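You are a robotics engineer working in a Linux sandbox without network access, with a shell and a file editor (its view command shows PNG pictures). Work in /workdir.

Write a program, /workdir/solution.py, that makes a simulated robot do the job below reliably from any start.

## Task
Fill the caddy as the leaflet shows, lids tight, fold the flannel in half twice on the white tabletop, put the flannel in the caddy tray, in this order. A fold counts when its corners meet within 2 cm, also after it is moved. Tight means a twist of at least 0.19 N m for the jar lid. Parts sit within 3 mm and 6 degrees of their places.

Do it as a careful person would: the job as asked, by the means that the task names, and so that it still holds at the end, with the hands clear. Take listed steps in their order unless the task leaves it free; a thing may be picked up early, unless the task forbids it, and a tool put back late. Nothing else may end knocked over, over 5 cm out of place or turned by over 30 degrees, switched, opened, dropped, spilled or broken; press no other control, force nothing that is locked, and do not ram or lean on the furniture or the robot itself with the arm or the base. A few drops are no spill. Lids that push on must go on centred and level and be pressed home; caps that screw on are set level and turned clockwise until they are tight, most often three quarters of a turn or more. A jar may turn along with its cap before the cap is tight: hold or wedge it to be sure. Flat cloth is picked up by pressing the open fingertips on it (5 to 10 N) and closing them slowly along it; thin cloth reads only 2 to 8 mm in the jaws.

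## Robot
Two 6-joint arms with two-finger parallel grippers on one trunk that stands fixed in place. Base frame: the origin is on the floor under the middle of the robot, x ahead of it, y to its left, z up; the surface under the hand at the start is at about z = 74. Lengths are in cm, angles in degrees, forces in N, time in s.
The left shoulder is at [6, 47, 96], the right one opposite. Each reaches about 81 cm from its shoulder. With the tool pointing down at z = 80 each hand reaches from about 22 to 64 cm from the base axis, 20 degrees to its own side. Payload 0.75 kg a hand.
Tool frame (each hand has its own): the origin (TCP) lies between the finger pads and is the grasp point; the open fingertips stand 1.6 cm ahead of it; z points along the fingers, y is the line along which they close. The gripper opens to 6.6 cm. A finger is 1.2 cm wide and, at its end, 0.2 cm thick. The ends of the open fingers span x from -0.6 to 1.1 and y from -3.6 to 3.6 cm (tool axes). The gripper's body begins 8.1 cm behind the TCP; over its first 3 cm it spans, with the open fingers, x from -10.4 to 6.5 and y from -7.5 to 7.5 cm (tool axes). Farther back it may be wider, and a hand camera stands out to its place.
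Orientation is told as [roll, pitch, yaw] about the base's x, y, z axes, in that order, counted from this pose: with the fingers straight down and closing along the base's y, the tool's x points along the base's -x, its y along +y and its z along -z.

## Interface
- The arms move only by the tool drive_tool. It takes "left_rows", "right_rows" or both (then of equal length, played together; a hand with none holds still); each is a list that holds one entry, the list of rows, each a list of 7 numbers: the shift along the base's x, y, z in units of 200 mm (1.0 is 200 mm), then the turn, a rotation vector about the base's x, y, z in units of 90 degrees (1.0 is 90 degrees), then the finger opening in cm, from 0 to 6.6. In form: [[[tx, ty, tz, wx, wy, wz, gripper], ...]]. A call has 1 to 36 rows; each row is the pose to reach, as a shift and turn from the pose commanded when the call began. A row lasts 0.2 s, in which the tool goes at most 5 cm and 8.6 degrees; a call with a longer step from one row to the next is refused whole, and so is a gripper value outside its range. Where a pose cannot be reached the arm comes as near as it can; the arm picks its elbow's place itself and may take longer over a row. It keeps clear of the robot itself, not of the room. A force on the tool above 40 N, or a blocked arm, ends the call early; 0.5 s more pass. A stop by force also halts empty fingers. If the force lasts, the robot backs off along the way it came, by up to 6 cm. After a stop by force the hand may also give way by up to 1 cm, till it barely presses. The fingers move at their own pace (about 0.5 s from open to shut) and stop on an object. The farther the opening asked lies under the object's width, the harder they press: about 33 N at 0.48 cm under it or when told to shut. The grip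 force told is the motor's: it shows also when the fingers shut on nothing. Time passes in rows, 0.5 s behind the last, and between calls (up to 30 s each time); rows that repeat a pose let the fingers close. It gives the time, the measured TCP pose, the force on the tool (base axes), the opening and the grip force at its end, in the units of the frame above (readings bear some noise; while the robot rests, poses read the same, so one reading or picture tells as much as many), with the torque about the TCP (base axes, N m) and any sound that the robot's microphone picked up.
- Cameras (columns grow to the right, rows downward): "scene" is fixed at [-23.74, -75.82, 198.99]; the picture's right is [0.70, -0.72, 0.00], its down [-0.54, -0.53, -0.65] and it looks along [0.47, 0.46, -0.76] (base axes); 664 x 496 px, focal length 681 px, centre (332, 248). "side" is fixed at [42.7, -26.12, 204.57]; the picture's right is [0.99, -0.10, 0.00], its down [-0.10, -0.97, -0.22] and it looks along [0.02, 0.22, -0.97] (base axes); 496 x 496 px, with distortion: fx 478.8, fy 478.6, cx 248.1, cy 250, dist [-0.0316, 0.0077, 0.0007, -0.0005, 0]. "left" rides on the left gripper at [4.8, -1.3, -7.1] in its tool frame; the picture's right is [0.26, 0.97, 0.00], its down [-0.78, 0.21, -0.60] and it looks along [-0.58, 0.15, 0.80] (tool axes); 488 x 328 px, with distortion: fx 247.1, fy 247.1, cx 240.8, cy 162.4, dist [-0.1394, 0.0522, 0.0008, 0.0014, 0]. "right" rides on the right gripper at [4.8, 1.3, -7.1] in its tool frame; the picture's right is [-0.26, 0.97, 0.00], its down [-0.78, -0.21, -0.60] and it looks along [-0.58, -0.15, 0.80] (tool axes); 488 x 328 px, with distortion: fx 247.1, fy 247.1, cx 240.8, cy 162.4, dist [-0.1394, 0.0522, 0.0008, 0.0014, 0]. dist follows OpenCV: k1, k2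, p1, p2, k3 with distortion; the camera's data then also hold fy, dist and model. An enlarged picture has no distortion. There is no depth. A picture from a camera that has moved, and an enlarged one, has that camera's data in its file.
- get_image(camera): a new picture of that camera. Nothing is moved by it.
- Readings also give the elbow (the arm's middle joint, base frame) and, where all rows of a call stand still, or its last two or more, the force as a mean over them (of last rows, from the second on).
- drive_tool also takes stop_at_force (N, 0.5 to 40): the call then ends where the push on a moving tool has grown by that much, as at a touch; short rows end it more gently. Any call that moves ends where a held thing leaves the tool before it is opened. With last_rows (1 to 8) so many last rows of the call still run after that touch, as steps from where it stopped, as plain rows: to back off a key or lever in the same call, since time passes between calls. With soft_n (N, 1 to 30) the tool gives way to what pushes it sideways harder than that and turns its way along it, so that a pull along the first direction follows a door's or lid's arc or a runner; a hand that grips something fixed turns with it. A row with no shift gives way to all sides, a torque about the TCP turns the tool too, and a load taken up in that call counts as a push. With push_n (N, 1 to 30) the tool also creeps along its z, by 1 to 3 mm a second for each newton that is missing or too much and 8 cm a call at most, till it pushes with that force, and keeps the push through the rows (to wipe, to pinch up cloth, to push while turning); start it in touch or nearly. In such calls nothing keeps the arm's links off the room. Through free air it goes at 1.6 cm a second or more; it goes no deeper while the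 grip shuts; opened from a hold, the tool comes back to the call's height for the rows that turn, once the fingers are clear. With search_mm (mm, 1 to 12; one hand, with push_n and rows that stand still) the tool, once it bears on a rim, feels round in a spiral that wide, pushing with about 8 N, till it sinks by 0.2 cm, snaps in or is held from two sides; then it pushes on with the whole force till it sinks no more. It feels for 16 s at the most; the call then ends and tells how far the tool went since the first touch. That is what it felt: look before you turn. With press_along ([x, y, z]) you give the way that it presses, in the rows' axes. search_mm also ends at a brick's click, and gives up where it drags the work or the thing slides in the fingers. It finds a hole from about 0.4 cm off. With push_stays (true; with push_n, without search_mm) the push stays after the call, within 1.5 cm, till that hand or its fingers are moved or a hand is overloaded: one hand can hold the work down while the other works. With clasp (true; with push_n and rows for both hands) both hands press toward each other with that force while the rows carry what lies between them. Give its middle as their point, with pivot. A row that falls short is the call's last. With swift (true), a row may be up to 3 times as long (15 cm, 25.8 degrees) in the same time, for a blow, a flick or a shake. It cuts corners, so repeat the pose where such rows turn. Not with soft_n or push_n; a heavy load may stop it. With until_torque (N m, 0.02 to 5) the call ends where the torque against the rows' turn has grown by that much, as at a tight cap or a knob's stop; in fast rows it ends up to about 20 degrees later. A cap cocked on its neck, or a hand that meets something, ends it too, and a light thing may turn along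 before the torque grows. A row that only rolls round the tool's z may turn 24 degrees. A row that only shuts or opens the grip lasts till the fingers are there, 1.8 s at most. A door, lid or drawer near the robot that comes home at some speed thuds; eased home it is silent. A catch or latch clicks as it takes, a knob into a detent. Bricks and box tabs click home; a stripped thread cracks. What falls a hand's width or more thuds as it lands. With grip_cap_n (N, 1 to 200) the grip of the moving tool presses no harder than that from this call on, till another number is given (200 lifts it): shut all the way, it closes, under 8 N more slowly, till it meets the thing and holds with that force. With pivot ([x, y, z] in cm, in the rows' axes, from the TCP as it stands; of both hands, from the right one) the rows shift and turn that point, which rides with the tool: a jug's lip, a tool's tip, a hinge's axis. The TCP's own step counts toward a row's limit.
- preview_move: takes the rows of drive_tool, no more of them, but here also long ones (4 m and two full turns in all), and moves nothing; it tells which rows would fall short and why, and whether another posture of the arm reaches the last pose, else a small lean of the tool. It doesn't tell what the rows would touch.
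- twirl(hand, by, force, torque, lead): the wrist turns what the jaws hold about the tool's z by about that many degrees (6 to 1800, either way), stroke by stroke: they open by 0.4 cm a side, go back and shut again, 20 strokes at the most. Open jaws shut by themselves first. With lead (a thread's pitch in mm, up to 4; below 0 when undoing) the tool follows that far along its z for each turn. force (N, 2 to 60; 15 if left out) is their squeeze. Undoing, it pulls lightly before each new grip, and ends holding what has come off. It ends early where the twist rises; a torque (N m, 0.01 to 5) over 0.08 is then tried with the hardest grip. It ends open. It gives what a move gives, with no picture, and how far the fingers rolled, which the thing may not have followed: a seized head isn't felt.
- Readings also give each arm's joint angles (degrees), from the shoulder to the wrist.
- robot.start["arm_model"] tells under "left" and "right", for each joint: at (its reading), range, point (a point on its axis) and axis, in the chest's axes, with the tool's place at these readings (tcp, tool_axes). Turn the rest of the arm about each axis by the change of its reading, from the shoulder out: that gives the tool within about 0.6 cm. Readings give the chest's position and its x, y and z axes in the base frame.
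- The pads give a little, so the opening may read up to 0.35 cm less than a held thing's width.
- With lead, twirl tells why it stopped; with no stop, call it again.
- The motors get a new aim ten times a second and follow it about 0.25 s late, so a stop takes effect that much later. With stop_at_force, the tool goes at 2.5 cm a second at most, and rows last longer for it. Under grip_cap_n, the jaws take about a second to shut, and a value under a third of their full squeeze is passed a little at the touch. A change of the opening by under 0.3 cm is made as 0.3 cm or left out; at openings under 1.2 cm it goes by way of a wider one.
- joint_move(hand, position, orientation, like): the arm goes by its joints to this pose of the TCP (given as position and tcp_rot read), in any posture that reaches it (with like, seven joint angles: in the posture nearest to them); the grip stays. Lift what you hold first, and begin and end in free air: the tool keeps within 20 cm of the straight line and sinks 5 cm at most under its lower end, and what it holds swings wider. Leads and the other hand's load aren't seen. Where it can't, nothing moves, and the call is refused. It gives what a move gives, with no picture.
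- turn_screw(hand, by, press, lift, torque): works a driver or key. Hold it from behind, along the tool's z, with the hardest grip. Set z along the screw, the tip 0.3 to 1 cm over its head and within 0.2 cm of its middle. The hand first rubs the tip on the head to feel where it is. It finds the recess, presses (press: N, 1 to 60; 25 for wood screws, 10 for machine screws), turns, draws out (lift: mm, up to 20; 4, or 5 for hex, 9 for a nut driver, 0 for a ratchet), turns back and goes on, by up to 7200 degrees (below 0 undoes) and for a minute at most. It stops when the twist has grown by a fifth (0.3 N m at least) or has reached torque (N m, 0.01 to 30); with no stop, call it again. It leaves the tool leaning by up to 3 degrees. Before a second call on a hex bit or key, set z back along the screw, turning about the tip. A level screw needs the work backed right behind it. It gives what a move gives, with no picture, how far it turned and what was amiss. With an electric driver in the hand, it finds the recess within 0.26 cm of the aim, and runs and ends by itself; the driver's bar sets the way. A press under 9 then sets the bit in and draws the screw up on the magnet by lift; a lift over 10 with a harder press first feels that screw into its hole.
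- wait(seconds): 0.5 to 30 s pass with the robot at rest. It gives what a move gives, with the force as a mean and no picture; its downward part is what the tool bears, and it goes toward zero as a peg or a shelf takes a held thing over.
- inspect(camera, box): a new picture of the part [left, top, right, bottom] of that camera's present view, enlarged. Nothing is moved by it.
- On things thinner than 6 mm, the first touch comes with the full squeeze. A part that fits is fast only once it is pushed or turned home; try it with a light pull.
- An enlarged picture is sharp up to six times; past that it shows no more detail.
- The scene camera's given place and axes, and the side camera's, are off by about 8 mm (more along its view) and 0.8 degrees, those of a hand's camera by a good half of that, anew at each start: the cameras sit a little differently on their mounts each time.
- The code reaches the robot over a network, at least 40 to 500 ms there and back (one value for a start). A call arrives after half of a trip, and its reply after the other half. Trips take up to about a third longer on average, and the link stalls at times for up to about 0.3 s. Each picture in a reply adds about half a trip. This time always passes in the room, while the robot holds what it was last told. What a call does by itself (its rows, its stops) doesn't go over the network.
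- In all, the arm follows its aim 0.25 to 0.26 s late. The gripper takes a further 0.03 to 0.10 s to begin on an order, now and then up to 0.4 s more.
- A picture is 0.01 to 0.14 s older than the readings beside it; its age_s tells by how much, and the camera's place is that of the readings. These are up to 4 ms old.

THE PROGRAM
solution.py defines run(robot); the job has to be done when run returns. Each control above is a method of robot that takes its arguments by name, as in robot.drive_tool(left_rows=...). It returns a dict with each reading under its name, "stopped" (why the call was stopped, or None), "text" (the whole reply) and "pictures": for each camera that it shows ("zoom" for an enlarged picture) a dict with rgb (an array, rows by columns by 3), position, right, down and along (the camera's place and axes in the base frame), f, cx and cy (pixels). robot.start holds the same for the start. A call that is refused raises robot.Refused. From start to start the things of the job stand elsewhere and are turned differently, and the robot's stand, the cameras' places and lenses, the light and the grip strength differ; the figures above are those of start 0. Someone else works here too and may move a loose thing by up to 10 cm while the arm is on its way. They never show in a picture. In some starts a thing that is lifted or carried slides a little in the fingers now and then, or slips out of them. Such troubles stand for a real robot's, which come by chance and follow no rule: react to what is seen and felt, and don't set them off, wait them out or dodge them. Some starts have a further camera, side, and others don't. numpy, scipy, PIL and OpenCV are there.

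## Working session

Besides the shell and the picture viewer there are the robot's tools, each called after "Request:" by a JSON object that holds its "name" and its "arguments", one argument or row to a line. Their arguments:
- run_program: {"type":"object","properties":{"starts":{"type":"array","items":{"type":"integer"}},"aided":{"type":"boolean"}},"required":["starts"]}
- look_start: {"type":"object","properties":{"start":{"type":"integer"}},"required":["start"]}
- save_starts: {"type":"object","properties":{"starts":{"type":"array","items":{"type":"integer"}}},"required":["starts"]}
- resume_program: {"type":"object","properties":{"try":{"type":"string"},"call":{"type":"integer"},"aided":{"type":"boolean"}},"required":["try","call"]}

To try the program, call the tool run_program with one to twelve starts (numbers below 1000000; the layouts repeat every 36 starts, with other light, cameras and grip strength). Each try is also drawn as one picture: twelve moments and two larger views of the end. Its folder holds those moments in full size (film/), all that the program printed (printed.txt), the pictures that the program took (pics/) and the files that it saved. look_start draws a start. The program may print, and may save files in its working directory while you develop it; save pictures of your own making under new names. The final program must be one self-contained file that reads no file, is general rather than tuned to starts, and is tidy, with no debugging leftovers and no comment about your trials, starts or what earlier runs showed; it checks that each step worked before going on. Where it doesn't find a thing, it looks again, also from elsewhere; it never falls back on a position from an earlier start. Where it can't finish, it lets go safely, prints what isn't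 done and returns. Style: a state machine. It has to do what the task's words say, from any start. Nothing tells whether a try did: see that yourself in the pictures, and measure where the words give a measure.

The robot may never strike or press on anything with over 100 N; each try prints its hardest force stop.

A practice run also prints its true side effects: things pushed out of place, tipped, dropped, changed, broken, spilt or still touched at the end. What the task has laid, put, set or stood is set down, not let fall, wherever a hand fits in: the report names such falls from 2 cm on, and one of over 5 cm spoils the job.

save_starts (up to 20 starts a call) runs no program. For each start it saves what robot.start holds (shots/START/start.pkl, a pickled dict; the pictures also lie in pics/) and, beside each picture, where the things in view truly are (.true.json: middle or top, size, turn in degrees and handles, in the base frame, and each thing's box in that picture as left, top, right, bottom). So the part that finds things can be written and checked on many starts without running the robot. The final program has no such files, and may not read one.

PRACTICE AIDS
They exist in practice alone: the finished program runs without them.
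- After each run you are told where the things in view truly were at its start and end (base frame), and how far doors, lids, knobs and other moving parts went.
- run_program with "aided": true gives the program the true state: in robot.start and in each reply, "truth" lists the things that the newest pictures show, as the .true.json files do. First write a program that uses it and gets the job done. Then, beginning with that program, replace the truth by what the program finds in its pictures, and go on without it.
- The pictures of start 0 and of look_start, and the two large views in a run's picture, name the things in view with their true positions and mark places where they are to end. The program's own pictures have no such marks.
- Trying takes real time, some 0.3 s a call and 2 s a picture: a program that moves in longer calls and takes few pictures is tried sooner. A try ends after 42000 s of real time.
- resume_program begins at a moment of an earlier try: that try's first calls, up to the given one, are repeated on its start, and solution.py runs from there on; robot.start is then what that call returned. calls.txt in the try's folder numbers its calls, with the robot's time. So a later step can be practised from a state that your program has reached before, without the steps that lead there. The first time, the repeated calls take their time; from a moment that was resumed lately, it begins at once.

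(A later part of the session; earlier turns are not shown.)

```bash
cd /workdir && cat src/30_view.py src/35_caddy.py src/40_eyes.py
```

```text
# ---------------------------------------------------------------- pictures

# Ranges of log(red/green), log(blue/green) and brightness, with the tabletop as white.
ANY = (-9.0, 9.0)
MATERIALS = {
    "walnut": ((0.14, 0.65), (-0.60, -0.04), (0.08, 0.58)),
    "light": ((-0.15, 0.17), (-0.35, 0.15), (0.26, 9.0)),
    "white": ((-0.12, 0.12), (-0.12, 0.14), (0.50, 9.0)),
    "grey": ((-0.14, 0.14), (-0.16, 0.16), (0.18, 0.95)),
    "black": ((-0.30, 0.25), (-0.30, 0.35), (-9.0, 0.27)),
    "teal": ((-9.0, -0.40), (-0.22, 0.30), ANY),
    "blue": ((-9.0, -0.18), (0.38, 9.0), ANY),
    "red": ((0.70, 9.0), (-0.45, 0.35), ANY),
    "yellow": ((-0.05, 0.55), (-9.0, -0.80), (0.25, 9.0)),
    "beech": ((0.10, 0.40), (-0.78, -0.24), (0.42, 9.0)),
    "purple": ((0.14, 0.80), (0.22, 1.10), ANY),
}


def given_pose(picture):
    u, _, v = np.linalg.svd(np.stack([picture["right"], picture["down"], picture["along"]], 1))
    return frame(u @ v, picture["position"])


def sample(image, uv):
    """Bilinear lookup at pixel coordinates of any shape; zero outside the picture."""
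    flat = np.asarray(uv, np.float32).reshape(-1, 2)
    grid = np.resize(flat, (len(flat) // 1024 + 1, 1024, 2)) if len(flat) else np.zeros((1, 1, 2), np.float32)
    values = cv2.remap(image, grid[..., 0], grid[..., 1], cv2.INTER_LINEAR)
    return values.reshape(-1, *image.shape[2:])[:len(flat)].reshape(uv.shape[:-1] + image.shape[2:])


def white_of(rgb):
    """The colour of the tabletop: the common colour among the bright, unclipped pixels."""
    pixels = cv2.GaussianBlur(rgb.astype(np.float32), (0, 0), 1.5)[::3, ::3].reshape(-1, 3)
    pixels = pixels[(pixels.max(1) < 245) & (pixels.min(1) > 10)]
    pixels = pixels[pixels.min(1) >= np.percentile(pixels.min(1), 88)]
    blueness = pixels[:, 2] / pixels[:, 0]
    return np.median((pixels / pixels[:, 1:2])[blueness >= np.percentile(blueness, 40)], axis=0)


class View:
    """A white-balanced picture with its camera's lens and pose."""

    def __init__(self, picture, pose, white):
        self.pose = pose
        self.focal = np.array([picture["f"], picture.get("fy", picture["f"])])
        self.centre = np.array([picture["cx"], picture["cy"]]) - 0.5
        self.dist = np.array(picture.get("dist", np.zeros(5)), float)
        image = cv2.GaussianBlur(picture["rgb"].astype(np.float32), (0, 0), 0.7) / white.astype(np.float32)
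        self.image = image / max(float(np.percentile(image[..., 1], 92)), 100.0)
        self.size = np.array(image.shape[1::-1])
        logs = np.log(cv2.GaussianBlur(self.image, (0, 0), 0.7) + 0.03)
        self.features = (logs[..., 0] - logs[..., 1], logs[..., 2] - logs[..., 1], self.image[..., 1])
        self.clear = np.ones(image.shape[:2], np.float32)
        self.maps = {}

    @property
    def eye(self):
        return self.pose[:3, 3]

    def material(self, name):
        """For each pixel, how well (0 to 1) its colour fits the material."""
        if name not in self.maps:
            fit = np.ones_like(self.clear)
            for feature, (low, high) in zip(self.features, MATERIALS[name]):
                fit *= np.clip(np.minimum(feature - low, high - feature) / 0.08 + 0.5, 0, 1)
            self.maps[name] = fit
        return self.maps[name]

    def image_of(self, local):
        """Pixel coordinates of points given in the camera's own frame."""
        flat = local[..., :2] / np.maximum(local[..., 2:], 0.3)
        if self.dist.any():
            k1, k2, p1, p2, _ = self.dist
            x, y = flat[..., 0], flat[..., 1]
            r2 = x * x + y * y
            radial = 1 + r2 * (k1 + r2 * k2)
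            flat = np.stack([x * radial + 2 * p1 * x * y + p2 * (r2 + 2 * x * x),
                             y * radial + p1 * (r2 + 2 * y * y) + 2 * p2 * x * y], -1)
        return flat * self.focal + self.centre

    def project(self, points):
        return self.image_of(carry(inverse(self.pose), points))

    def rays(self, uv):
        """Unit directions, in the base frame, through pixels."""
        flat = ((np.asarray(uv, float) - self.centre) / self.focal).reshape(-1, 1, 2)
        if self.dist.any() and len(flat):
            flat = cv2.undistortPoints(flat, np.eye(3), self.dist)
        flat = flat.reshape(*np.shape(uv)[:-1], 2)
        return unit(np.concatenate([flat, np.ones_like(flat[..., :1])], -1) @ self.pose[:3, :3].T)

    def on_level(self, uv, z):
        rays = self.rays(uv)
        return self.eye + rays * ((z - self.eye[2]) / np.minimum(rays[..., 2:], -1e-3))

    def hide(self, points, margin=2):
        """Rule out the pixels covered by the convex hull of the points."""
        local = carry(inverse(self.pose), points)
        local = local[local[:, 2] > 0.5]
        if len(local) > 2:
            pairs = local[:, None, None] + np.linspace(0, 1, 6)[:, None] * (local[None, :, None] - local[:, None, None])
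            uv = np.clip(self.image_of(pairs.reshape(-1, 3)), -3000, 3000)
            hull = cv2.convexHull(np.round(uv).astype(np.int32))
            cv2.fillConvexPoly(self.clear, hull, 0)
            cv2.polylines(self.clear, [hull], True, 0, 2 * margin)


# Points on a model's edges, the way each edge runs and faces, and the materials on its two sides.
Edges = namedtuple("Edges", "points along outward inner outer")
Matches = namedtuple("Matches", "view points targets normals expected")


def edge_pixels(view, pose, edges):
    """Where the edges lie in the picture, and their normals there."""
    uv, ahead, aside = (view.project(carry(pose, edges.points + step))
                        for step in (0, 0.02 * edges.along, 0.02 * edges.outward))
    normals = unit(ahead - uv)[:, ::-1] * [1, -1]
    return uv, normals * np.sign(((aside - uv) * normals).sum(1, keepdims=True))


def side_fit(view, names, others, uv):
    """How well the pixels fit each edge's material; for a background, how badly the other side's."""
    fit = np.ones(uv.shape[:-1], np.float32)
    for name, other in set(zip(names, others)):
        rows = (names == name) & (others == other)
        if name:
            fit[rows] = sample(view.material(name), uv[rows])
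        elif other not in ("white", "grey"):
            fit[rows] = 1 - sample(view.material(other), uv[rows])
    return fit * sample(view.clear, uv)


def match_edges(view, pose, edges, reach):
    """Search across each edge, up to reach pixels, for the change between its two materials."""
    uv, normals = edge_pixels(view, pose, edges)
    offsets = np.arange(-reach - 3, reach + 3.1, 0.5)
    line = uv[:, None] + offsets[:, None] * normals[:, None]
    colours = sample(view.image, line)
    change = length(colours[:, 8:-4] - colours[:, 4:-8])
    fit = (side_fit(view, edges.inner, edges.outer, line[:, :-12])
           * side_fit(view, edges.outer, edges.inner, line[:, 12:]))
    offsets = offsets[6:-6]
    peaks = np.zeros(change.shape, bool)
    peaks[:, 1:-1] = (change[:, 1:-1] >= change[:, :-2]) & (change[:, 1:-1] > change[:, 2:])
    strength = change * fit * peaks
    score = (np.minimum(strength, 0.15) + 0.1 * strength) * np.exp(-0.5 * (offsets / reach) ** 2)
    rows, best = np.arange(len(uv)), np.clip(score.argmax(1), 1, len(offsets) - 2)
    a, b, c = (change[rows, best + k] for k in (-1, 0, 1))
    found = offsets[best] + 0.5 * np.clip(0.5 * (a - c) / np.minimum(a - 2 * b + c, -1e-6), -1, 1)
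    visible = sample(view.clear, line[:, len(line[0]) // 2 + np.array([-6, 6])]).min(1) > 0.9
    good = (strength[rows, best] > 0.035) & visible
    return Matches(view, edges.points[good], (uv + found[:, None] * normals)[good], normals[good],
                   int(visible.sum()))


def misses(matches, pose):
    """Distances, in pixels, from the model's edges to those found."""
    return ((matches.view.project(carry(pose, matches.points)) - matches.targets) * matches.normals).sum(1)


def best_shift(view, pose, edges, reach):
    """The shift in pixels, up to reach, at which the edges fit the picture best."""
    uv, normals = edge_pixels(view, pose, edges)
    steps = np.linspace(-reach, reach, 31)
    shifts = np.stack(np.meshgrid(steps, steps), -1).reshape(-1, 2)
    gap = max(3.0, reach / 10)
    inner = side_fit(view, edges.inner, edges.outer, (uv - gap * normals)[:, None] + shifts)
    outer = side_fit(view, edges.outer, edges.inner, (uv + gap * normals)[:, None] + shifts)
    return shifts[(inner * outer).sum(0).argmax()]


Fit = namedtuple("Fit", "pose values spread information support count")


def fit_model(views, edges_of, pose_of, spread, reaches=(8, 5, 3, 2), values=None):
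    """Fit a model's edges to pictures.

    pose_of(values) is the model's pose; each value is zero give or take its
    spread. support is the share of the edges in sight that were found in place.
    """
    spread = np.asarray(spread, float)
    values = np.zeros(len(spread)) if values is None else np.array(values, float)
    for reach in reaches:
        pose = pose_of(values)
        found = [match_edges(view, pose, edges_of(view, pose), reach) for view in views]
        width = max(0.6, reach / 4)
        for _ in range(4):
            miss, *moved = (np.concatenate([misses(m, pose_of(values + step)) for m in found])
                            for step in np.vstack([0 * spread, 1e-3 * np.eye(len(spread))]))
            slopes = (np.array(moved) - miss).T / 1e-3
            weights = 1 / (1 + (miss / width) ** 2) / (1.0 + width) ** 2
            information = slopes.T @ (slopes * weights[:, None])
            total = information + np.diag(spread ** -2.0)
            values = values - np.linalg.solve(total, slopes.T @ (weights * miss) + values / spread ** 2)
    count = int((np.abs(miss) < 1.2).sum())
    return Fit(pose_of(values), values, np.sqrt(np.diag(np.linalg.inv(total))), information,
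               count / max(1, sum(m.expected for m in found)), count)
# ---------------------------------------------------------------- the caddy

# In the caddy's own frame: origin under its middle, y from the holes toward the tray.
CADDY_HALF = np.array([10.2, 14.8])
CADDY_TOP = 2.96
CADDY_FLOOR = 0.95
TRAY_MIDDLE = np.array([0.0, 4.6])
TRAY_HALF = 9.39
HOLES = {"jar": (-6.4, -10.0, 2.65), "bottle": (0.8, -12.0, 1.65),
         "loupe": (7.4, -12.0, 1.54), "brush": (4.0, -7.0, 0.84)}


def circle(count):
    angles = np.linspace(0, 2 * math.pi, count, endpoint=False)
    return np.stack([np.cos(angles), np.sin(angles)], 1)


def rectangle(half, count):
    """Points along a rectangle's sides, with their outward normals."""
    normals = np.repeat(circle(4).round(), count, axis=0)
    slide = np.tile(np.linspace(-0.93, 0.93, count), 4)[:, None]
    return (normals + slide * normals[:, ::-1]) * half, normals


def with_height(flat, z):
    return np.concatenate([flat, np.broadcast_to(np.asarray(z, float)[..., None], flat.shape[:-1] + (1,))], -1)


def caddy_edges(view, pose):
    """The edges between wood and tabletop or felt that this camera can see."""
    eye = carry(inverse(pose), view.eye)
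    rim, normals = rectangle(CADDY_HALF, 28)
    turned_away = ((eye[:2] - rim) * normals).sum(1) < 0
    pieces = [(with_height(rim, CADDY_TOP)[turned_away], normals[turned_away])]
    rim, normals = rectangle(TRAY_HALF, 28)
    hollows = [(TRAY_MIDDLE, rim, -normals, lambda d: np.abs(d).max(1) < TRAY_HALF - 0.15)]
    for x, y, radius in HOLES.values():
        ring = circle(round(18 * radius))
        hollows.append((np.array([x, y]), ring * radius, -ring, lambda d, r=radius: length(d) < r - 0.15))
    for middle, rim, normals, inside in hollows:
        for z, other in ((CADDY_TOP, CADDY_FLOOR), (CADDY_FLOOR, CADDY_TOP)):
            through = eye[:2] + (middle + rim - eye[:2]) * (other - eye[2]) / (z - eye[2])
            seen = inside(through - middle)
            pieces.append((with_height(middle + rim, z)[seen], normals[seen]))
    points, normals = (np.vstack(column) for column in zip(*pieces))
    outward = with_height(normals, 0.0)
    return Edges(points, np.cross(UP, outward), outward,
                 np.full(len(points), "walnut"), np.full(len(points), "light"))


def table_pose(x, y, yaw):
    """Pose of a thing that stands on the table; yaw in degrees."""
    return frame(rot_z(math.radians(yaw)), (x, y, TABLE_Z))


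def table_values(pose):
    return np.array([pose[0, 3], pose[1, 3], math.degrees(heading(pose[:3, 0]))])


def table_grid(step, low=(12.0, -60.0), high=(80.0, 70.0)):
    """Points on the tabletop's plane; rows go with y and columns with x."""
    xs, ys = (np.arange(a, b, step) for a, b in zip(low, high))
    return with_height(np.stack(np.meshgrid(xs, ys), -1), TABLE_Z)


def search_caddy(view):
    """The likeliest pose of the caddy in a picture of the table, and a score up to 1."""
    step = 0.6
    grid = table_grid(step)
    uv = view.project(grid + 2.5 * UP)
    wood, light = (sample(view.material(name) * view.clear, uv) for name in ("walnut", "light"))
    cells = np.arange(-35, 36) * step
    around = np.stack(np.meshgrid(cells, cells), -1)
    found = []
    for yaw in range(0, 360, 4):
        local = around @ rot_z(math.radians(yaw))[:2, :2]
        outside = (np.abs(local) - CADDY_HALF).max(-1)
        off_tray = np.abs(local - TRAY_MIDDLE).max(-1) - TRAY_HALF
        solid = (outside < 0) & (off_tray > -0.2)
        for x, y, radius in HOLES.values():
            solid &= length(local - (x, y)) > radius
        on_deck = local[..., 1] < TRAY_MIDDLE[1] - TRAY_HALF
        score = 1.0
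        for colour, zone in ((wood, solid & on_deck), (wood, solid & ~on_deck), (light, off_tray < -1.2),
                             (light, (outside > 1.0) & (outside < 3.0))):
            score = score * cv2.filter2D(colour, -1, (zone / zone.sum()).astype(np.float32),
                                         borderType=cv2.BORDER_CONSTANT).clip(0.02, 1)
        row, column = np.unravel_index(score.argmax(), score.shape)
        found.append((float(score[row, column]), table_pose(*grid[row, column, :2], yaw)))
    return max(found, key=lambda entry: entry[0])


def sight_caddy(view, pose, doubt):
    """The caddy's full pose as this picture shows it, given a guess off by up to doubt degrees."""
    reaches = (3, 2)
    if doubt > 0.5:
        shift = best_shift(view, pose, caddy_edges(view, pose), view.focal[0] * math.radians(doubt))
        aimed = np.degrees(shift / view.focal)
        pose = view.pose @ nudge([0, 0, 0, -aimed[1], aimed[0], 0]) @ inverse(view.pose) @ pose
        reaches = (14, 10, 7, 4, 3, 2, 2)
    return fit_model([view], caddy_edges, lambda v: pose @ nudge(v), [2, 2, 2, 4, 4, 6], reaches)
# ---------------------------------------------------------------- cameras and calibration

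def finger_points(width):
    """Corners of the two fingers, in the tool frame."""
    sections = ((1.6, 0.62, 0.25), (-5.0, 2.3, 2.9))
    return [np.array([(x, side * (width / 2 + y), z) for z, half, thick in sections
                      for x in (-half, half) for y in (0, thick)]) for side in (-1, 1)]


Sighting = namedtuple("Sighting", "camera q relative weight stand")


class Eyes:
    """Takes pictures, and keeps arms, cameras and caddy in one common frame."""

    ARM_SPREAD = np.array([1.2, 0.5, 0.5, 2.5, 2.5, 2.5, 0.35, 0.35, 0.4, 0.35, 0.35, 0.35])

    def __init__(self, rig):
        self.rig = rig
        pictures = rig.robot.start["pictures"]
        self.arms = {arm.side: arm for arm in rig.arms}
        self.lenses = {name: View(picture, given_pose(picture), np.ones(3)) for name, picture in pictures.items()}
        self.white = {name: white_of(picture["rgb"]) for name, picture in pictures.items()}
        self.fixed = {name: given_pose(pictures[name]) for name in pictures if name not in self.arms}
        self.errors = np.zeros(24)
        self.sightings = []
        self.stands = []

    @property
    def caddy(self):
        return table_pose(*self.stands[-1])

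    def camera_pose(self, camera):
        arm = self.arms.get(camera)
        return arm.pose @ arm.mount if arm else self.fixed[camera]

    def look(self, camera, at=None, radius=0.0):
        """A new picture; given a point and a radius, enlarged to show that ball."""
        box = None if at is None else self.box(camera, at, radius)
        if box:
            picture = self.rig.robot.inspect(camera=camera, box=box)["pictures"]["zoom"]
        else:
            picture = self.rig.robot.get_image(camera=camera)["pictures"][camera]
        arm = self.arms.get(camera)
        if arm:
            arm.q = arm.kin.backward(given_pose(picture) @ inverse(arm.given_mount))
        view = View(picture, self.camera_pose(camera), self.white[camera])
        if arm:
            for finger in finger_points(arm.width):
                view.hide(carry(arm.pose, finger))
        return view

    def box(self, camera, at, radius):
        lens = self.lenses[camera]
        local = carry(inverse(self.camera_pose(camera)), at)
        half = max(lens.focal[0] * radius / max(local[2], 1.0), lens.size[1] / 12)
        if half > 0.45 * lens.size[1]:
            return None
        middle = np.clip(lens.image_of(local), half, lens.size - half)
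        return [int(v) for v in (*(middle - half), *(middle + half))]

    def note(self, arm, view, fit):
        """Keep what a hand's picture of the caddy tells about the arm."""
        noise = np.linalg.inv(fit.information + 1e-2 * np.eye(6)) + np.diag([0.02] * 3 + [0.04] * 3) ** 2
        self.sightings.append(Sighting(arm.side, arm.q.copy(), inverse(view.pose) @ fit.pose,
                                       np.linalg.cholesky(np.linalg.inv(noise)).T, len(self.stands) - 1))

    def residuals(self, values, sightings):
        result = []
        for seen in sightings:
            arm = self.arms[seen.camera]
            errors = values[:12] if arm is self.rig.left else values[12:24]
            camera = arm.kin.forward(seen.q + np.radians(errors[:6])) @ arm.given_mount @ nudge(errors[6:])
            off = inverse(camera @ seen.relative) @ table_pose(*values[24 + 3 * seen.stand:][:3])
            result.append(seen.weight @ np.append(off[:3, 3], np.degrees(cv2.Rodrigues(off[:3, :3])[0])))
        return np.array(result)

    def adjust(self):
        """Fit joint zeros, camera mounts and the caddy's stands to all sightings."""
        first = np.concatenate([self.errors, *self.stands])
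        middle = np.where(np.arange(len(first)) < 24, 0.0, first)
        spread = np.concatenate([self.ARM_SPREAD, self.ARM_SPREAD, [3.0, 3.0, 6.0] * len(self.stands)])

        def cost(values):
            off = self.residuals(values, self.sightings)
            off = off / (1 + (length(off)[:, None] / 4) ** 2) ** 0.25
            return np.append(off, (values - middle) / spread)

        values = least_squares(cost, first, x_scale=spread, max_nfev=12).x
        self.errors, self.stands = values[:24], list(values[24:].reshape(-1, 3))
        for arm, errors in zip(self.rig.arms, self.errors.reshape(2, 12)):
            arm.zero, arm.mount = np.radians(errors[:6]), arm.given_mount @ nudge(errors[6:])
        return length(self.residuals(values, self.sightings))


def aim_camera(arm, rotation, target, distance):
    """The hand's pose at which its camera sees the target ahead of the fingertips."""
    sight = rotation @ arm.mount[:3, :3] @ unit(np.array([0.0, -0.25, 1.0]))
    return frame(rotation, target - distance * sight - rotation @ arm.mount[:3, 3])


def calibration_poses(arm, caddy, count):
    """Poses that show the caddy to the hand's camera and differ as much as can be."""
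    target, poses = carry(caddy, [0.0, -3.0, 2.0]), []
    outward = arm.bearing(target)
    near = arm.side == "right"
    for yaw in np.radians(np.arange(-100, 101, 20)) + outward:
        for lean in np.radians([0, 15, 30] if near else [0, 15, 30, 45]):
            for way in np.radians([-120, -60, 0, 60, 120] if lean else [0]) + outward:
                for distance in (22, 28, 36) if near else (30, 40, 50, 60):
                    pose = aim_camera(arm, hand_rotation(yaw, lean, way), target, distance)
                    x, y, z = pose[:3, 3] - TABLE_Z * UP
                    q = arm.joints_for(pose)
                    if (arm.reaches(pose, 40) and 15 < z < 32 and 20 < x < 44 + 0.3 * z and abs(q[3]) < 0.8
                            and abs(q[5]) < 2.2 and pose[2, 0] > -0.2):
                        poses.append((q * [0.5, 1, 1, 2, 2, 1], pose))
    joints = np.array([q for q, _ in poses])
    chosen = [int(length(joints - joints.mean(0)).argmin())]
    while len(chosen) < count:
        chosen.append(int(length(joints[:, None] - joints[chosen]).min(1).argmax()))
    return [poses[k][1] for k in chosen[:1] + sorted(chosen[1:], key=lambda k: joints[k, 5])]
```

```bash
cd /workdir && cat dev/harness.py dev/calib0.py dev/mk.sh dev/common.py dev/mock.py dev/dry.py dev/dr.sh dev/cl0.py; ls shots | head -80; ls shots/0 shots/0/pics; ls cache runs
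```

```text
# ---- development harness (never part of the final program) ----
import pickle as _pk, time as _tm, os as _os
class Logged:
    def __init__(self, robot):
        self._r = robot; self.start = robot.start; self.Refused = robot.Refused
        self.n = 0; self.truth = {}
        self._f = open('log.pkl', 'wb')
        self._put('start', {}, robot.start)
    def _put(self, name, kw, r):
        d = {k: v for k, v in r.items() if k != 'pictures'}
        d['pictures'] = {c: {k: v for k, v in p.items() if k != 'rgb'} for c, p in r.get('pictures', {}).items()}
        for t in r.get('truth') or []: self.truth[t['name']] = t
        _pk.dump((self.n, name, kw, d), self._f); self._f.flush()
    def __getattr__(self, name):
        fn = getattr(self._r, name)
        def call(**kw):
            self.n += 1
            try: r = fn(**kw)
            except self.Refused as e:
                self._put(name, kw, {'refused': str(e)}); raise
            self._put(name, kw, r)
            return r
        return call
_dbg = open('debug.txt', 'w')
def dbg(*a):
    with np.printoptions(precision=2, suppress=True, linewidth=200):
        print(*[round(float(x), 2) if isinstance(x, (float, np.floating)) else x for x in a], file=_dbg, flush=True)

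def run(robot):
    import traceback
    try: main(robot)
    except Exception: dbg('CRASH',traceback.format_exc()[-700:])
def park(rig,arm):
    p=(24,-76,102) if arm.side=='right' else (32,42,104); p=np.array(p,float)
    rig.move(arm,frame(hand_rotation(arm.bearing(p)),p),pace=4.5)
def calibrate(rig,eyes,sides=('left','right')):
    park(rig,rig.right)
    sc,pose=search_caddy(eyes.look('scene')); dbg('caddy',sc,table_values(pose)); eyes.stands.append(table_values(pose))
    for arm in rig.arms:
        if arm.side not in sides: continue
        for k,pose in enumerate(calibration_poses(arm,eyes.caddy,8)):
            rig.move(arm,pose,pace=4.5); v=eyes.look(arm.side,carry(eyes.caddy,[0,0,2]),21+(5 if k<2 else 0))
            fit=sight_caddy(v,eyes.caddy,9 if k<2 else 5)
            if fit.support>.5 and fit.count>60: eyes.note(arm,v,fit); r=eyes.adjust()
            dbg(arm.side,k,arm.place,fit.support,fit.count,r.max(),eyes.stands[-1])
        if arm is rig.left: park(rig,arm)
    dbg(r); dbg(eyes.errors.reshape(2,12))
def cached_calibration(robot,rig,eyes):
    key='/workdir/cache/'+'_'.join(str(v) for v in robot.start['left_position']+robot.start['right_position'])
    if _os.path.exists(key):
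        eyes.errors,eyes.stands,eyes.sightings=_pk.load(open(key,'rb')); eyes.sightings=[Sighting(*s) for s in eyes.sightings]
        for arm,errors in zip(rig.arms,eyes.errors.reshape(2,12)): arm.zero,arm.mount=np.radians(errors[:6]),arm.given_mount@nudge(errors[6:])
    else:
        calibrate(rig,eyes); _pk.dump((eyes.errors,eyes.stands,[tuple(s) for s in eyes.sightings]),open(key,'wb'))
def counter():
    f='/workdir/cache/count'; import fcntl
    with open(f,'a+') as h:
        fcntl.flock(h,fcntl.LOCK_EX); h.seek(0); n=len(h.read()); h.write('x')
    return n
#!/bin/bash
cd /workdir; rm -f cache/count; cat src/*.py dev/harness.py dev/calib0.py dev/cl0.py dev/cl1.py dev/cl2.py dev/cl3.py dev/cl4.py dev/cl5.py dev/cl6.py dev/cl7.py dev/cl8.py "$@" > solution.py; python3 -m py_compile solution.py && echo ok
import json,glob,pickle,numpy as np,cv2
def truth(s):
    T={}
    for f in glob.glob(f'/workdir/shots/{s}/pics/*.true.json'):
        for t in json.load(open(f))['things']: T[t['name']]=t
    return T
def start(s): return pickle.load(open(f'/workdir/shots/{s}/start.pkl','rb'))

import os
def load(run):
    """returns dir, list of (n,name,kw,reply); each picture dict has 'file'"""
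    d=sorted(glob.glob(f'/workdir/runs/{run}'))[0] if not str(run).startswith('/') else run
    L=[]
    with open(d+'/log.pkl','rb') as f:
        while True:
            try: L.append(pickle.load(f))
            except (EOFError,pickle.UnpicklingError): break
    files=sorted(glob.glob(d+'/pics/*.png'),key=lambda f:int(os.path.basename(f).split('_')[0]))
    by={}
    for f in files: by.setdefault(os.path.basename(f)[:-4].split('_')[1],[]).append(f)
    for e in L:
        for c,p in e[3].get('pictures',{}).items():
            if by.get(c): p['file']=by[c].pop(0)
    return d,L
def picture(e,cam=None):
    r=e[3]; cam=cam or list(r['pictures'])[0]
    p=dict(r['pictures'][cam]); p['rgb']=cv2.imread(p['file'])[:,:,::-1].copy()
    return p
def truths(L):
    T={}
    for e in L:
        for t in e[3].get('truth') or []: T[t['name']]=t
    return T
"""kinematics-only stand-in for the robot: catches reach and row errors offline"""
import sys,os,math,numpy as np,importlib.util
sys.path.insert(0,'/workdir/dev'); import common
from scipy.spatial.transform import Rotation as Ro
BOXES=np.array([[[-10.4,-3,-13],[0,3,-8.1]],[[-2.5,-7.5,-11.5],[2.5,7.5,-8.1]],[[0,-3.5,-11],[6.8,3.5,-6.3]],[[-2,-5,-8.1],[2,5,-3]],[[-3.5,-3.5,-20],[3.5,3.5,-11]]])
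PTS=np.vstack([lo+(hi-lo)*np.stack(np.meshgrid(*[np.linspace(0,1,6)]*3),-1).reshape(-1,3) for lo,hi in BOXES])
def module(path='/workdir/solution.py'):
    os.makedirs('/tmp/mock',exist_ok=True); os.chdir('/tmp/mock')
    sp=importlib.util.spec_from_file_location('sol',path); S=importlib.util.module_from_spec(sp); sys.modules['sol']=S; sp.loader.exec_module(S); return S
class Mock:
    class Refused(Exception): pass
    def __init__(self,S,n=33):
        self.S=S; self.start=common.start(n); self.rig=S.Rig(self); self.P={a.side:a.pose for a in self.rig.arms}; self.g={'left':6.6,'right':6.6}; self.worst={}
    def reply(self,text=''):
        r={'stopped':None,'text':text,'pictures':{}}
        for s,P in self.P.items():
            r[s+'_position']=list(P[:3,3]); r[s+'_tcp_rot']=list(Ro.from_matrix(P[:3,:3]@self.S.HAND_DOWN.T).as_euler('xyz',degrees=True)); r[s+'_grip_width']=self.g[s]; r[s+'_contact_force']=[0,0,0]
        return r
    def drive_tool(self,**kw):
        S=self.S
        tr={a.side:[self.P[a.side]] for a in self.rig.arms}
        for a in self.rig.arms:
            rows=kw.get(a.side+'_rows')
            if not rows: continue
            base=self.P[a.side]
            for r in rows[0]:
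                P=S.frame(S.turn(np.array(r[3:6])*math.pi/2)@base[:3,:3],base[:3,3]+20*np.array(r[:3])); q=a.kin.backward(P)
                tr[a.side].append(P)
                if np.any(q<a.kin.low) or np.any(q>a.kin.high) or q[2]<math.radians(34): print('REACH',a.side,P[:3,3].round(1),np.degrees(q).round())
            self.P[a.side]=P; self.g[a.side]=r[6]
        worst=9
        for k in range(max(map(len,tr.values()))):
            A,B=(t[min(k,len(t)-1)] for t in tr.values())
            for P,Q in ((A,B),(B,A)):
                p=S.carry(S.inverse(P)@Q,PTS); d=min(np.linalg.norm(np.maximum(np.maximum(lo-p,p-hi),0),axis=1).min() for lo,hi in BOXES)
                if d<worst: worst,where=d,(A[:3,3].round(1),B[:3,3].round(1))
        if worst<.8: print('HANDS',round(worst,1),where)
        return self.reply()
import sys; sys.path.insert(0,'/workdir/dev')
from mock import *
import inspect
S=module(); T=common.truth(33); N=int(sys.argv[1]) if len(sys.argv)>1 else 1
for n in range(N):
    m=Mock(S); m.truth=T; S.Logged=lambda r:r; S.counter=lambda:n; S.save=lambda *a:None; S.dbg=lambda *a:None
    st={'C':np.array(common.truth(33)['flannel']['own_corners'])}
    def cal(r,rig,eyes): eyes.M=np.eye(4); eyes.look=lambda *a,**k:None
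    S.cached_calibration=cal; S.truec=S.corners_true=lambda r,e:st['C'].copy()
    if n==0: orig={k:getattr(S,k) for k in ('drag','hang_fold','rotate_strip','page','page2','hang2') if hasattr(S,k)}
    def drag(r,rig,e,x=23.9,y=1.0):
        orig['drag'](r,rig,e,x,y); st['C']=np.array([[x,y+14.5,74],[x,y-14.5,74],[x+29.7,y-14.5,74],[x+29.7,y+14.5,74]],float); return st['C'].copy()
    def hf(rig,e,RS,w,F,end,d,*a,**k):
        orig['hang_fold'](rig,e,RS,w,F,end,d,*a,**k); x=end[0]-13.5*d[0]; st['C']=np.array([[x,end[1]+s*14.8,74] for s in (1,-1,-1,1)],float)
    def rs(rig,m0,h0,m1,h1,*a):
        orig['rotate_strip'](rig,m0,h0,m1,h1,*a); st['C']=(st['C']-m0)@S.rot_z(h1-h0).T+m1
    def wrap_page(name):
        def pg(r,rig,e,C,*a,**k):
            orig[name](r,rig,e,C,*a,**k); u=S.unit(C[0]-C[1]); f=np.cross(u,S.UP)*k.get('hand',1); st['C']=np.array([C[1]]*4)
            T['flannel']['corners']=[C[1],C[1]+14.8*u,C[1]+14.8*(u+f),C[1]+14.8*f]; return st['C'].copy()
        return pg
    def h2(rig,e,RS,w,F,end,d,*a,**k):
        orig['hang2'](rig,e,RS,w,F,end,d,*a,**k); x=end[0]-13.5*d[0]
        if 'seq' in k:
            c=np.array([x,end[1]-7.4,74]); st['C']=np.array([c]*4); T['flannel']['corners']=[c,c+14.8*d,c+14.8*(d+S.Y),c+14.8*S.Y]
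        else: st['C']=np.array([[x,end[1]+s*14.8,74] for s in (1,-1,-1,1)],float)
    def ex(C,O=None):
        st['C']=np.array(C,float)
        if O is not None: T['flannel']['corners']=O
    S.expect=ex
    S.hang2=h2
    S.drag,S.hang_fold,S.rotate_strip=drag,hf,rs
    for k in ('page','page2'):
        if k in orig: setattr(S,k,wrap_page(k))
    S.main(m); print('dry',n,'done')
#!/bin/bash
cd /workdir; python3 dev/dry.py ${1:-1} 2>&1 | awk '/^dry|Error|Trace|File/{print; n=0; next} {if(n++<4) print}' | head -40
def edge_at(view,p,inward):
    s=np.arange(-4,4,.05); P=at_height(p,74.1)+s[:,None]*inward
    m=sample(view.material('purple'),view.project(P))>.5
    return P[np.argmax(m)]
def tip_pose(R,p):
    low=max((R@np.array([x,0,1.6]))[2]*-1 for x in (-.6,.6))
    o=np.array(p,float)-R@np.array([0,0,1.6]); o[2]=p[2]+low
    return frame(R,o)
COMPL=np.radians([0.14,0.14,0.11,0.42,0.40,0.4])
def pressed(arm,q,force):
    return q+COMPL*arm.kin.torques(q,-force*UP,carry(arm.pose_at(q),[0,0,1.6]))
def save(name,view,scale=1):
    cv2.imwrite(name+'.jpg',(np.clip(view.image,0,1.1)**.8/1.08*255).astype(np.uint8)[:,:,::-1])
def corners_true(robot,eyes):
    T=robot.truth; c=T['caddy']; M=eyes.caddy@inverse(table_pose(*c['centre'][:2],c['yaw']))
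    return carry(M,T['flannel']['own_corners'])
def both(rig,goals,pace=3.5,grip=None):
    rig.follow({a:a.route(g if isinstance(g,list) else [g],pace) for a,g in goals.items()},None if grip is None else {a:grip for a in goals})
def press_on(rig,paths,F):
    cmd={a:[pressed(a,c,F) for c in a.commands(p)] for a,p in paths.items()}
    s=rig.play(cmd)
    if s: dbg('STOP',s)
def pinch(rig,spec,w,F=7):
    both(rig,{a:[tip_pose(R,g+5*UP),tip_pose(R,g+1.5*UP)] for a,(R,g) in spec.items()},grip=w)
    both(rig,{a:tip_pose(R,g+.3*UP) for a,(R,g) in spec.items()},pace=1)
    press_on(rig,{a:a.line(tip_pose(R,g),1.0) for a,(R,g) in spec.items()},F)
    dbg('pressed',*[a.place-tip_pose(*spec[a])[:3,3] for a in spec],*[a.force for a in spec])
    s=rig.play({a:[a.q+a.lag]*9 for a in spec},{a:np.linspace(w,0,7)[1:] for a in spec}); dbg('width',s,*[a.width for a in spec])
def arc(a,b,h,n):
    t=np.linspace(0,1,n+1)[1:]; s=(1-np.cos(np.pi*t))/2
    return a+(b-a)*s[:,None]+h*(1-np.abs(2*s-1)**1.5)[:,None]*UP
def shot(robot,eyes,name,at,r=22):
    save(name+'_a',eyes.look('scene',at,r)); C=corners_true(robot,eyes); dbg(name,C.ravel(),robot.truth['flannel'].get('lies_open')); return C
def away(rig):
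    both(rig,{a:[shifted(a.pose,8*UP),frame(hand_rotation(a.bearing(p)),p)] for a,p in ((rig.left,np.array([32,38,100.])),(rig.right,np.array([24,-76,102.])))})
def drag(robot,rig,eyes,x=23.9,y=1.0):
    L,Rr=rig.left,rig.right; eyes.look('scene'); C=corners_true(robot,eyes)
    lean=math.radians(10); RS={L:hand_rotation(-math.pi/2,lean),Rr:hand_rotation(math.pi/2,lean)}
    along=unit(at_height(C[0]-C[1],0)); inward=np.cross(along,UP); W=28.8
    a={L:at_height(C[0]+3*inward-2.5*along,74.2),Rr:at_height(C[1]+3*inward+2.5*along,74.2)}
    b={L:np.array([x+3,y+W/2-2.5,74.2]),Rr:np.array([x+3,y+2.5-W/2,74.2])}
    both(rig,{k:[tip_pose(RS[k],a[k]+12*UP),tip_pose(RS[k],a[k]+1*UP)] for k in a},grip=2.0)
    press_on(rig,{k:k.line(tip_pose(RS[k],a[k]),1.0) for k in a},5)
    press_on(rig,{k:[k.joints_for(tip_pose(RS[k],p)) for p in np.linspace(a[k],b[k],14)] for k in a},5)
    both(rig,{k:tip_pose(RS[k],b[k]+3*UP) for k in a},1.5)
    eyes.look('scene'); return corners_true(robot,eyes)
def pinch2(rig,spec,w,F=7,out=.7,still=1.0):
    """spec: arm -> (R, edge point, outward)"""
    g={a:at_height(e+(out-w/2)*o,74.15) for a,(R,e,o) in spec.items()}; RS={a:spec[a][0] for a in spec}
    both(rig,{a:[tip_pose(RS[a],g[a]+6*UP),tip_pose(RS[a],g[a]+1.8*UP)] for a in spec},grip=w)
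    both(rig,{a:tip_pose(RS[a],g[a]+.5*UP) for a in spec},pace=1)
    press_on(rig,{a:a.line(tip_pose(RS[a],g[a]),1.0) for a in spec},F)
    n=8; end={a:g[a]-still*w/2*spec[a][2] for a in spec}
    cmd={a:[pressed(a,c,F) for c in a.commands([a.joints_for(tip_pose(RS[a],p)) for p in np.linspace(g[a],end[a],n+1)[1:]])] for a in spec}
    s=rig.play({a:c+c[-1:]*2 for a,c in cmd.items()},{a:np.linspace(w,0,n+1)[1:] for a in spec})
    if s: press_on(rig,{a:a.line(tip_pose(RS[a],end[a]),1.0,least=4) for a in spec},F)
    dbg('width',(s or '')[:40],*[a.width for a in spec],*[carry(a.pose,[0,0,1.6])-end[a] for a in spec])
    return end
def peek(robot,eyes,name,at,r=15):
    save(name,eyes.look('side' if 'side' in eyes.fixed else 'scene',at,r)); eyes.look('scene'); C=corners_true(robot,eyes); dbg(name,C.ravel(),robot.truth['flannel'].get('lies_open')); return C
def spread(C): return max(length(a-b) for a in C for b in C)
def pinch3(rig,spec,w,F=7,z=74.15,n=8):
    """spec: arm -> (R, centre point)"""
    g={a:at_height(spec[a][1],z) for a in spec}; RS={a:spec[a][0] for a in spec}
    both(rig,{a:[tip_pose(RS[a],g[a]+6*UP),tip_pose(RS[a],g[a]+2.2*UP)] for a in spec},grip=w)
    both(rig,{a:tip_pose(RS[a],g[a]+.7*UP) for a in spec},pace=1)
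    press_on(rig,{a:a.line(tip_pose(RS[a],g[a]),1.0) for a in spec},F); z0=[a.place-tip_pose(RS[a],g[a])[:3,3] for a in spec]
    s=rig.play({a:[a.q+a.lag]*(n+3) for a in spec},{a:np.linspace(w,0,n+1)[1:] for a in spec})
    if s: press_on(rig,{a:a.line(tip_pose(RS[a],g[a]),1.0,least=4) for a in spec},F)
    dbg('width',(s or '')[:40],*[a.width for a in spec],*z0,*[a.place-tip_pose(RS[a],g[a])[:3,3] for a in spec])
    return g
def lay_path(end,d,hang,run,h,n=22):
    """tips' path that ends at end (+h) after running along d"""
    u=np.linspace(0,1,n)[:,None]
    return end-run*d*(1-u)+UP*(h+(hang-h)*np.sqrt(np.clip(1-u**2,0,1))*.5+(hang-h)*(1-u)*.5)
def tips(rig,RS,P): rig.follow({k:[k.joints_for(tip_pose(RS[k],p)) for p in P[k]] for k in P})
0
1
10
1000
1001
1002
1003
1004
1005
11
12
13
14
15
16
17
18
19
2
20
21
22
23
24
25
26
27
28
29
3
30
31
32
33
34
35
36
37
38
39
4
5
500000
500001
500002
500003
6
7
8
9
900010
900011
shots/0:
pics
start.pkl

shots/0/pics:
000_left.json
000_left.png
000_left.true.json
000_right.json
000_right.png
000_right.true.json
000_scene.json
000_scene.png
000_scene.true.json
000_side.json
000_side.png
000_side.true.json
cache:
30.04_18.71_107.89_33.73_-10.19_98.45
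30.94_17.19_105.59_33.55_-10.81_100.19
31.83_15.4_103.73_33.19_-11.96_105.09
31.84_15.34_105.65_27.61_-8.43_106.67
32.42_14.13_105.42_34.0_-9.26_100.13
35.11_22.63_102.36_38.6_-15.67_98.41
35.33_22.29_97.95_34.0_-9.47_102.58
36.91_19.55_102.04_26.61_-11.16_106.73
37.67_17.92_99.99_34.01_-9.18_99.9
41.68_26.9_104.09_32.91_-12.7_104.52
42.66_25.29_100.22_33.57_-10.73_99.25
count

runs:
003_start0
005_start0
005_start13
005_start3
006_start26
007_start1
007_start16
007_start7
008_start26
009_start26
010_start26
011_start16
012_start10
013_start16
013_start19
013_start33
014_start33
015_start33
016_start105
016_start141
016_start177
016_start213
016_start69
017_start105
017_start141
017_start177
017_start213
017_start33
017_start69
018_start105
018_start141
018_start177
018_start213
018_start33
018_start69
019_start105
019_start141
019_start177
019_start213
019_start249
019_start285
019_start321
019_start33
019_start357
019_start393
019_start429
019_start69
020_start105
020_start141
020_start177
020_start213
020_start33
020_start69
021_start105
021_start141
021_start177
021_start213
021_start33
021_start69
022_start105
022_start141
022_start177
022_start213
022_start33
022_start69
023_start105
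023_start141
023_start177
023_start213
023_start33
023_start69
024_start105
024_start141
024_start177
024_start213
024_start33
024_start69
025_start33
026_start105
026_start141
026_start177
026_start33
026_start69
027_start105
027_start141
027_start177
027_start33
027_start69
028_start105
028_start141
028_start177
028_start213
028_start33
028_start69
029_start105
029_start141
029_start213
029_start33
030_start105
030_start141
030_start177
030_start213
030_start33
030_start69
031_start105
031_start141
031_start177
031_start213
031_start249
031_start285
031_start33
031_start69
032_start105
032_start141
032_start177
032_start213
032_start33
032_start69
033_start105
033_start141
033_start177
033_start213
033_start249
033_start285
033_start33
033_start69
034_start33
035_start33
036_start33
037_start33
037_start69
038_start105
038_start33
038_start69
039_start105
039_start33
039_start69
040_start105
040_start33
040_start69
041_start105
041_start141
041_start177
041_start213
041_start33
041_start69
042_start105
042_start141
042_start177
042_start213
042_start33
042_start69
043_start105
043_start213
043_start33
043_start69
044_start105
044_start141
044_start177
044_start213
044_start33
044_start69
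```

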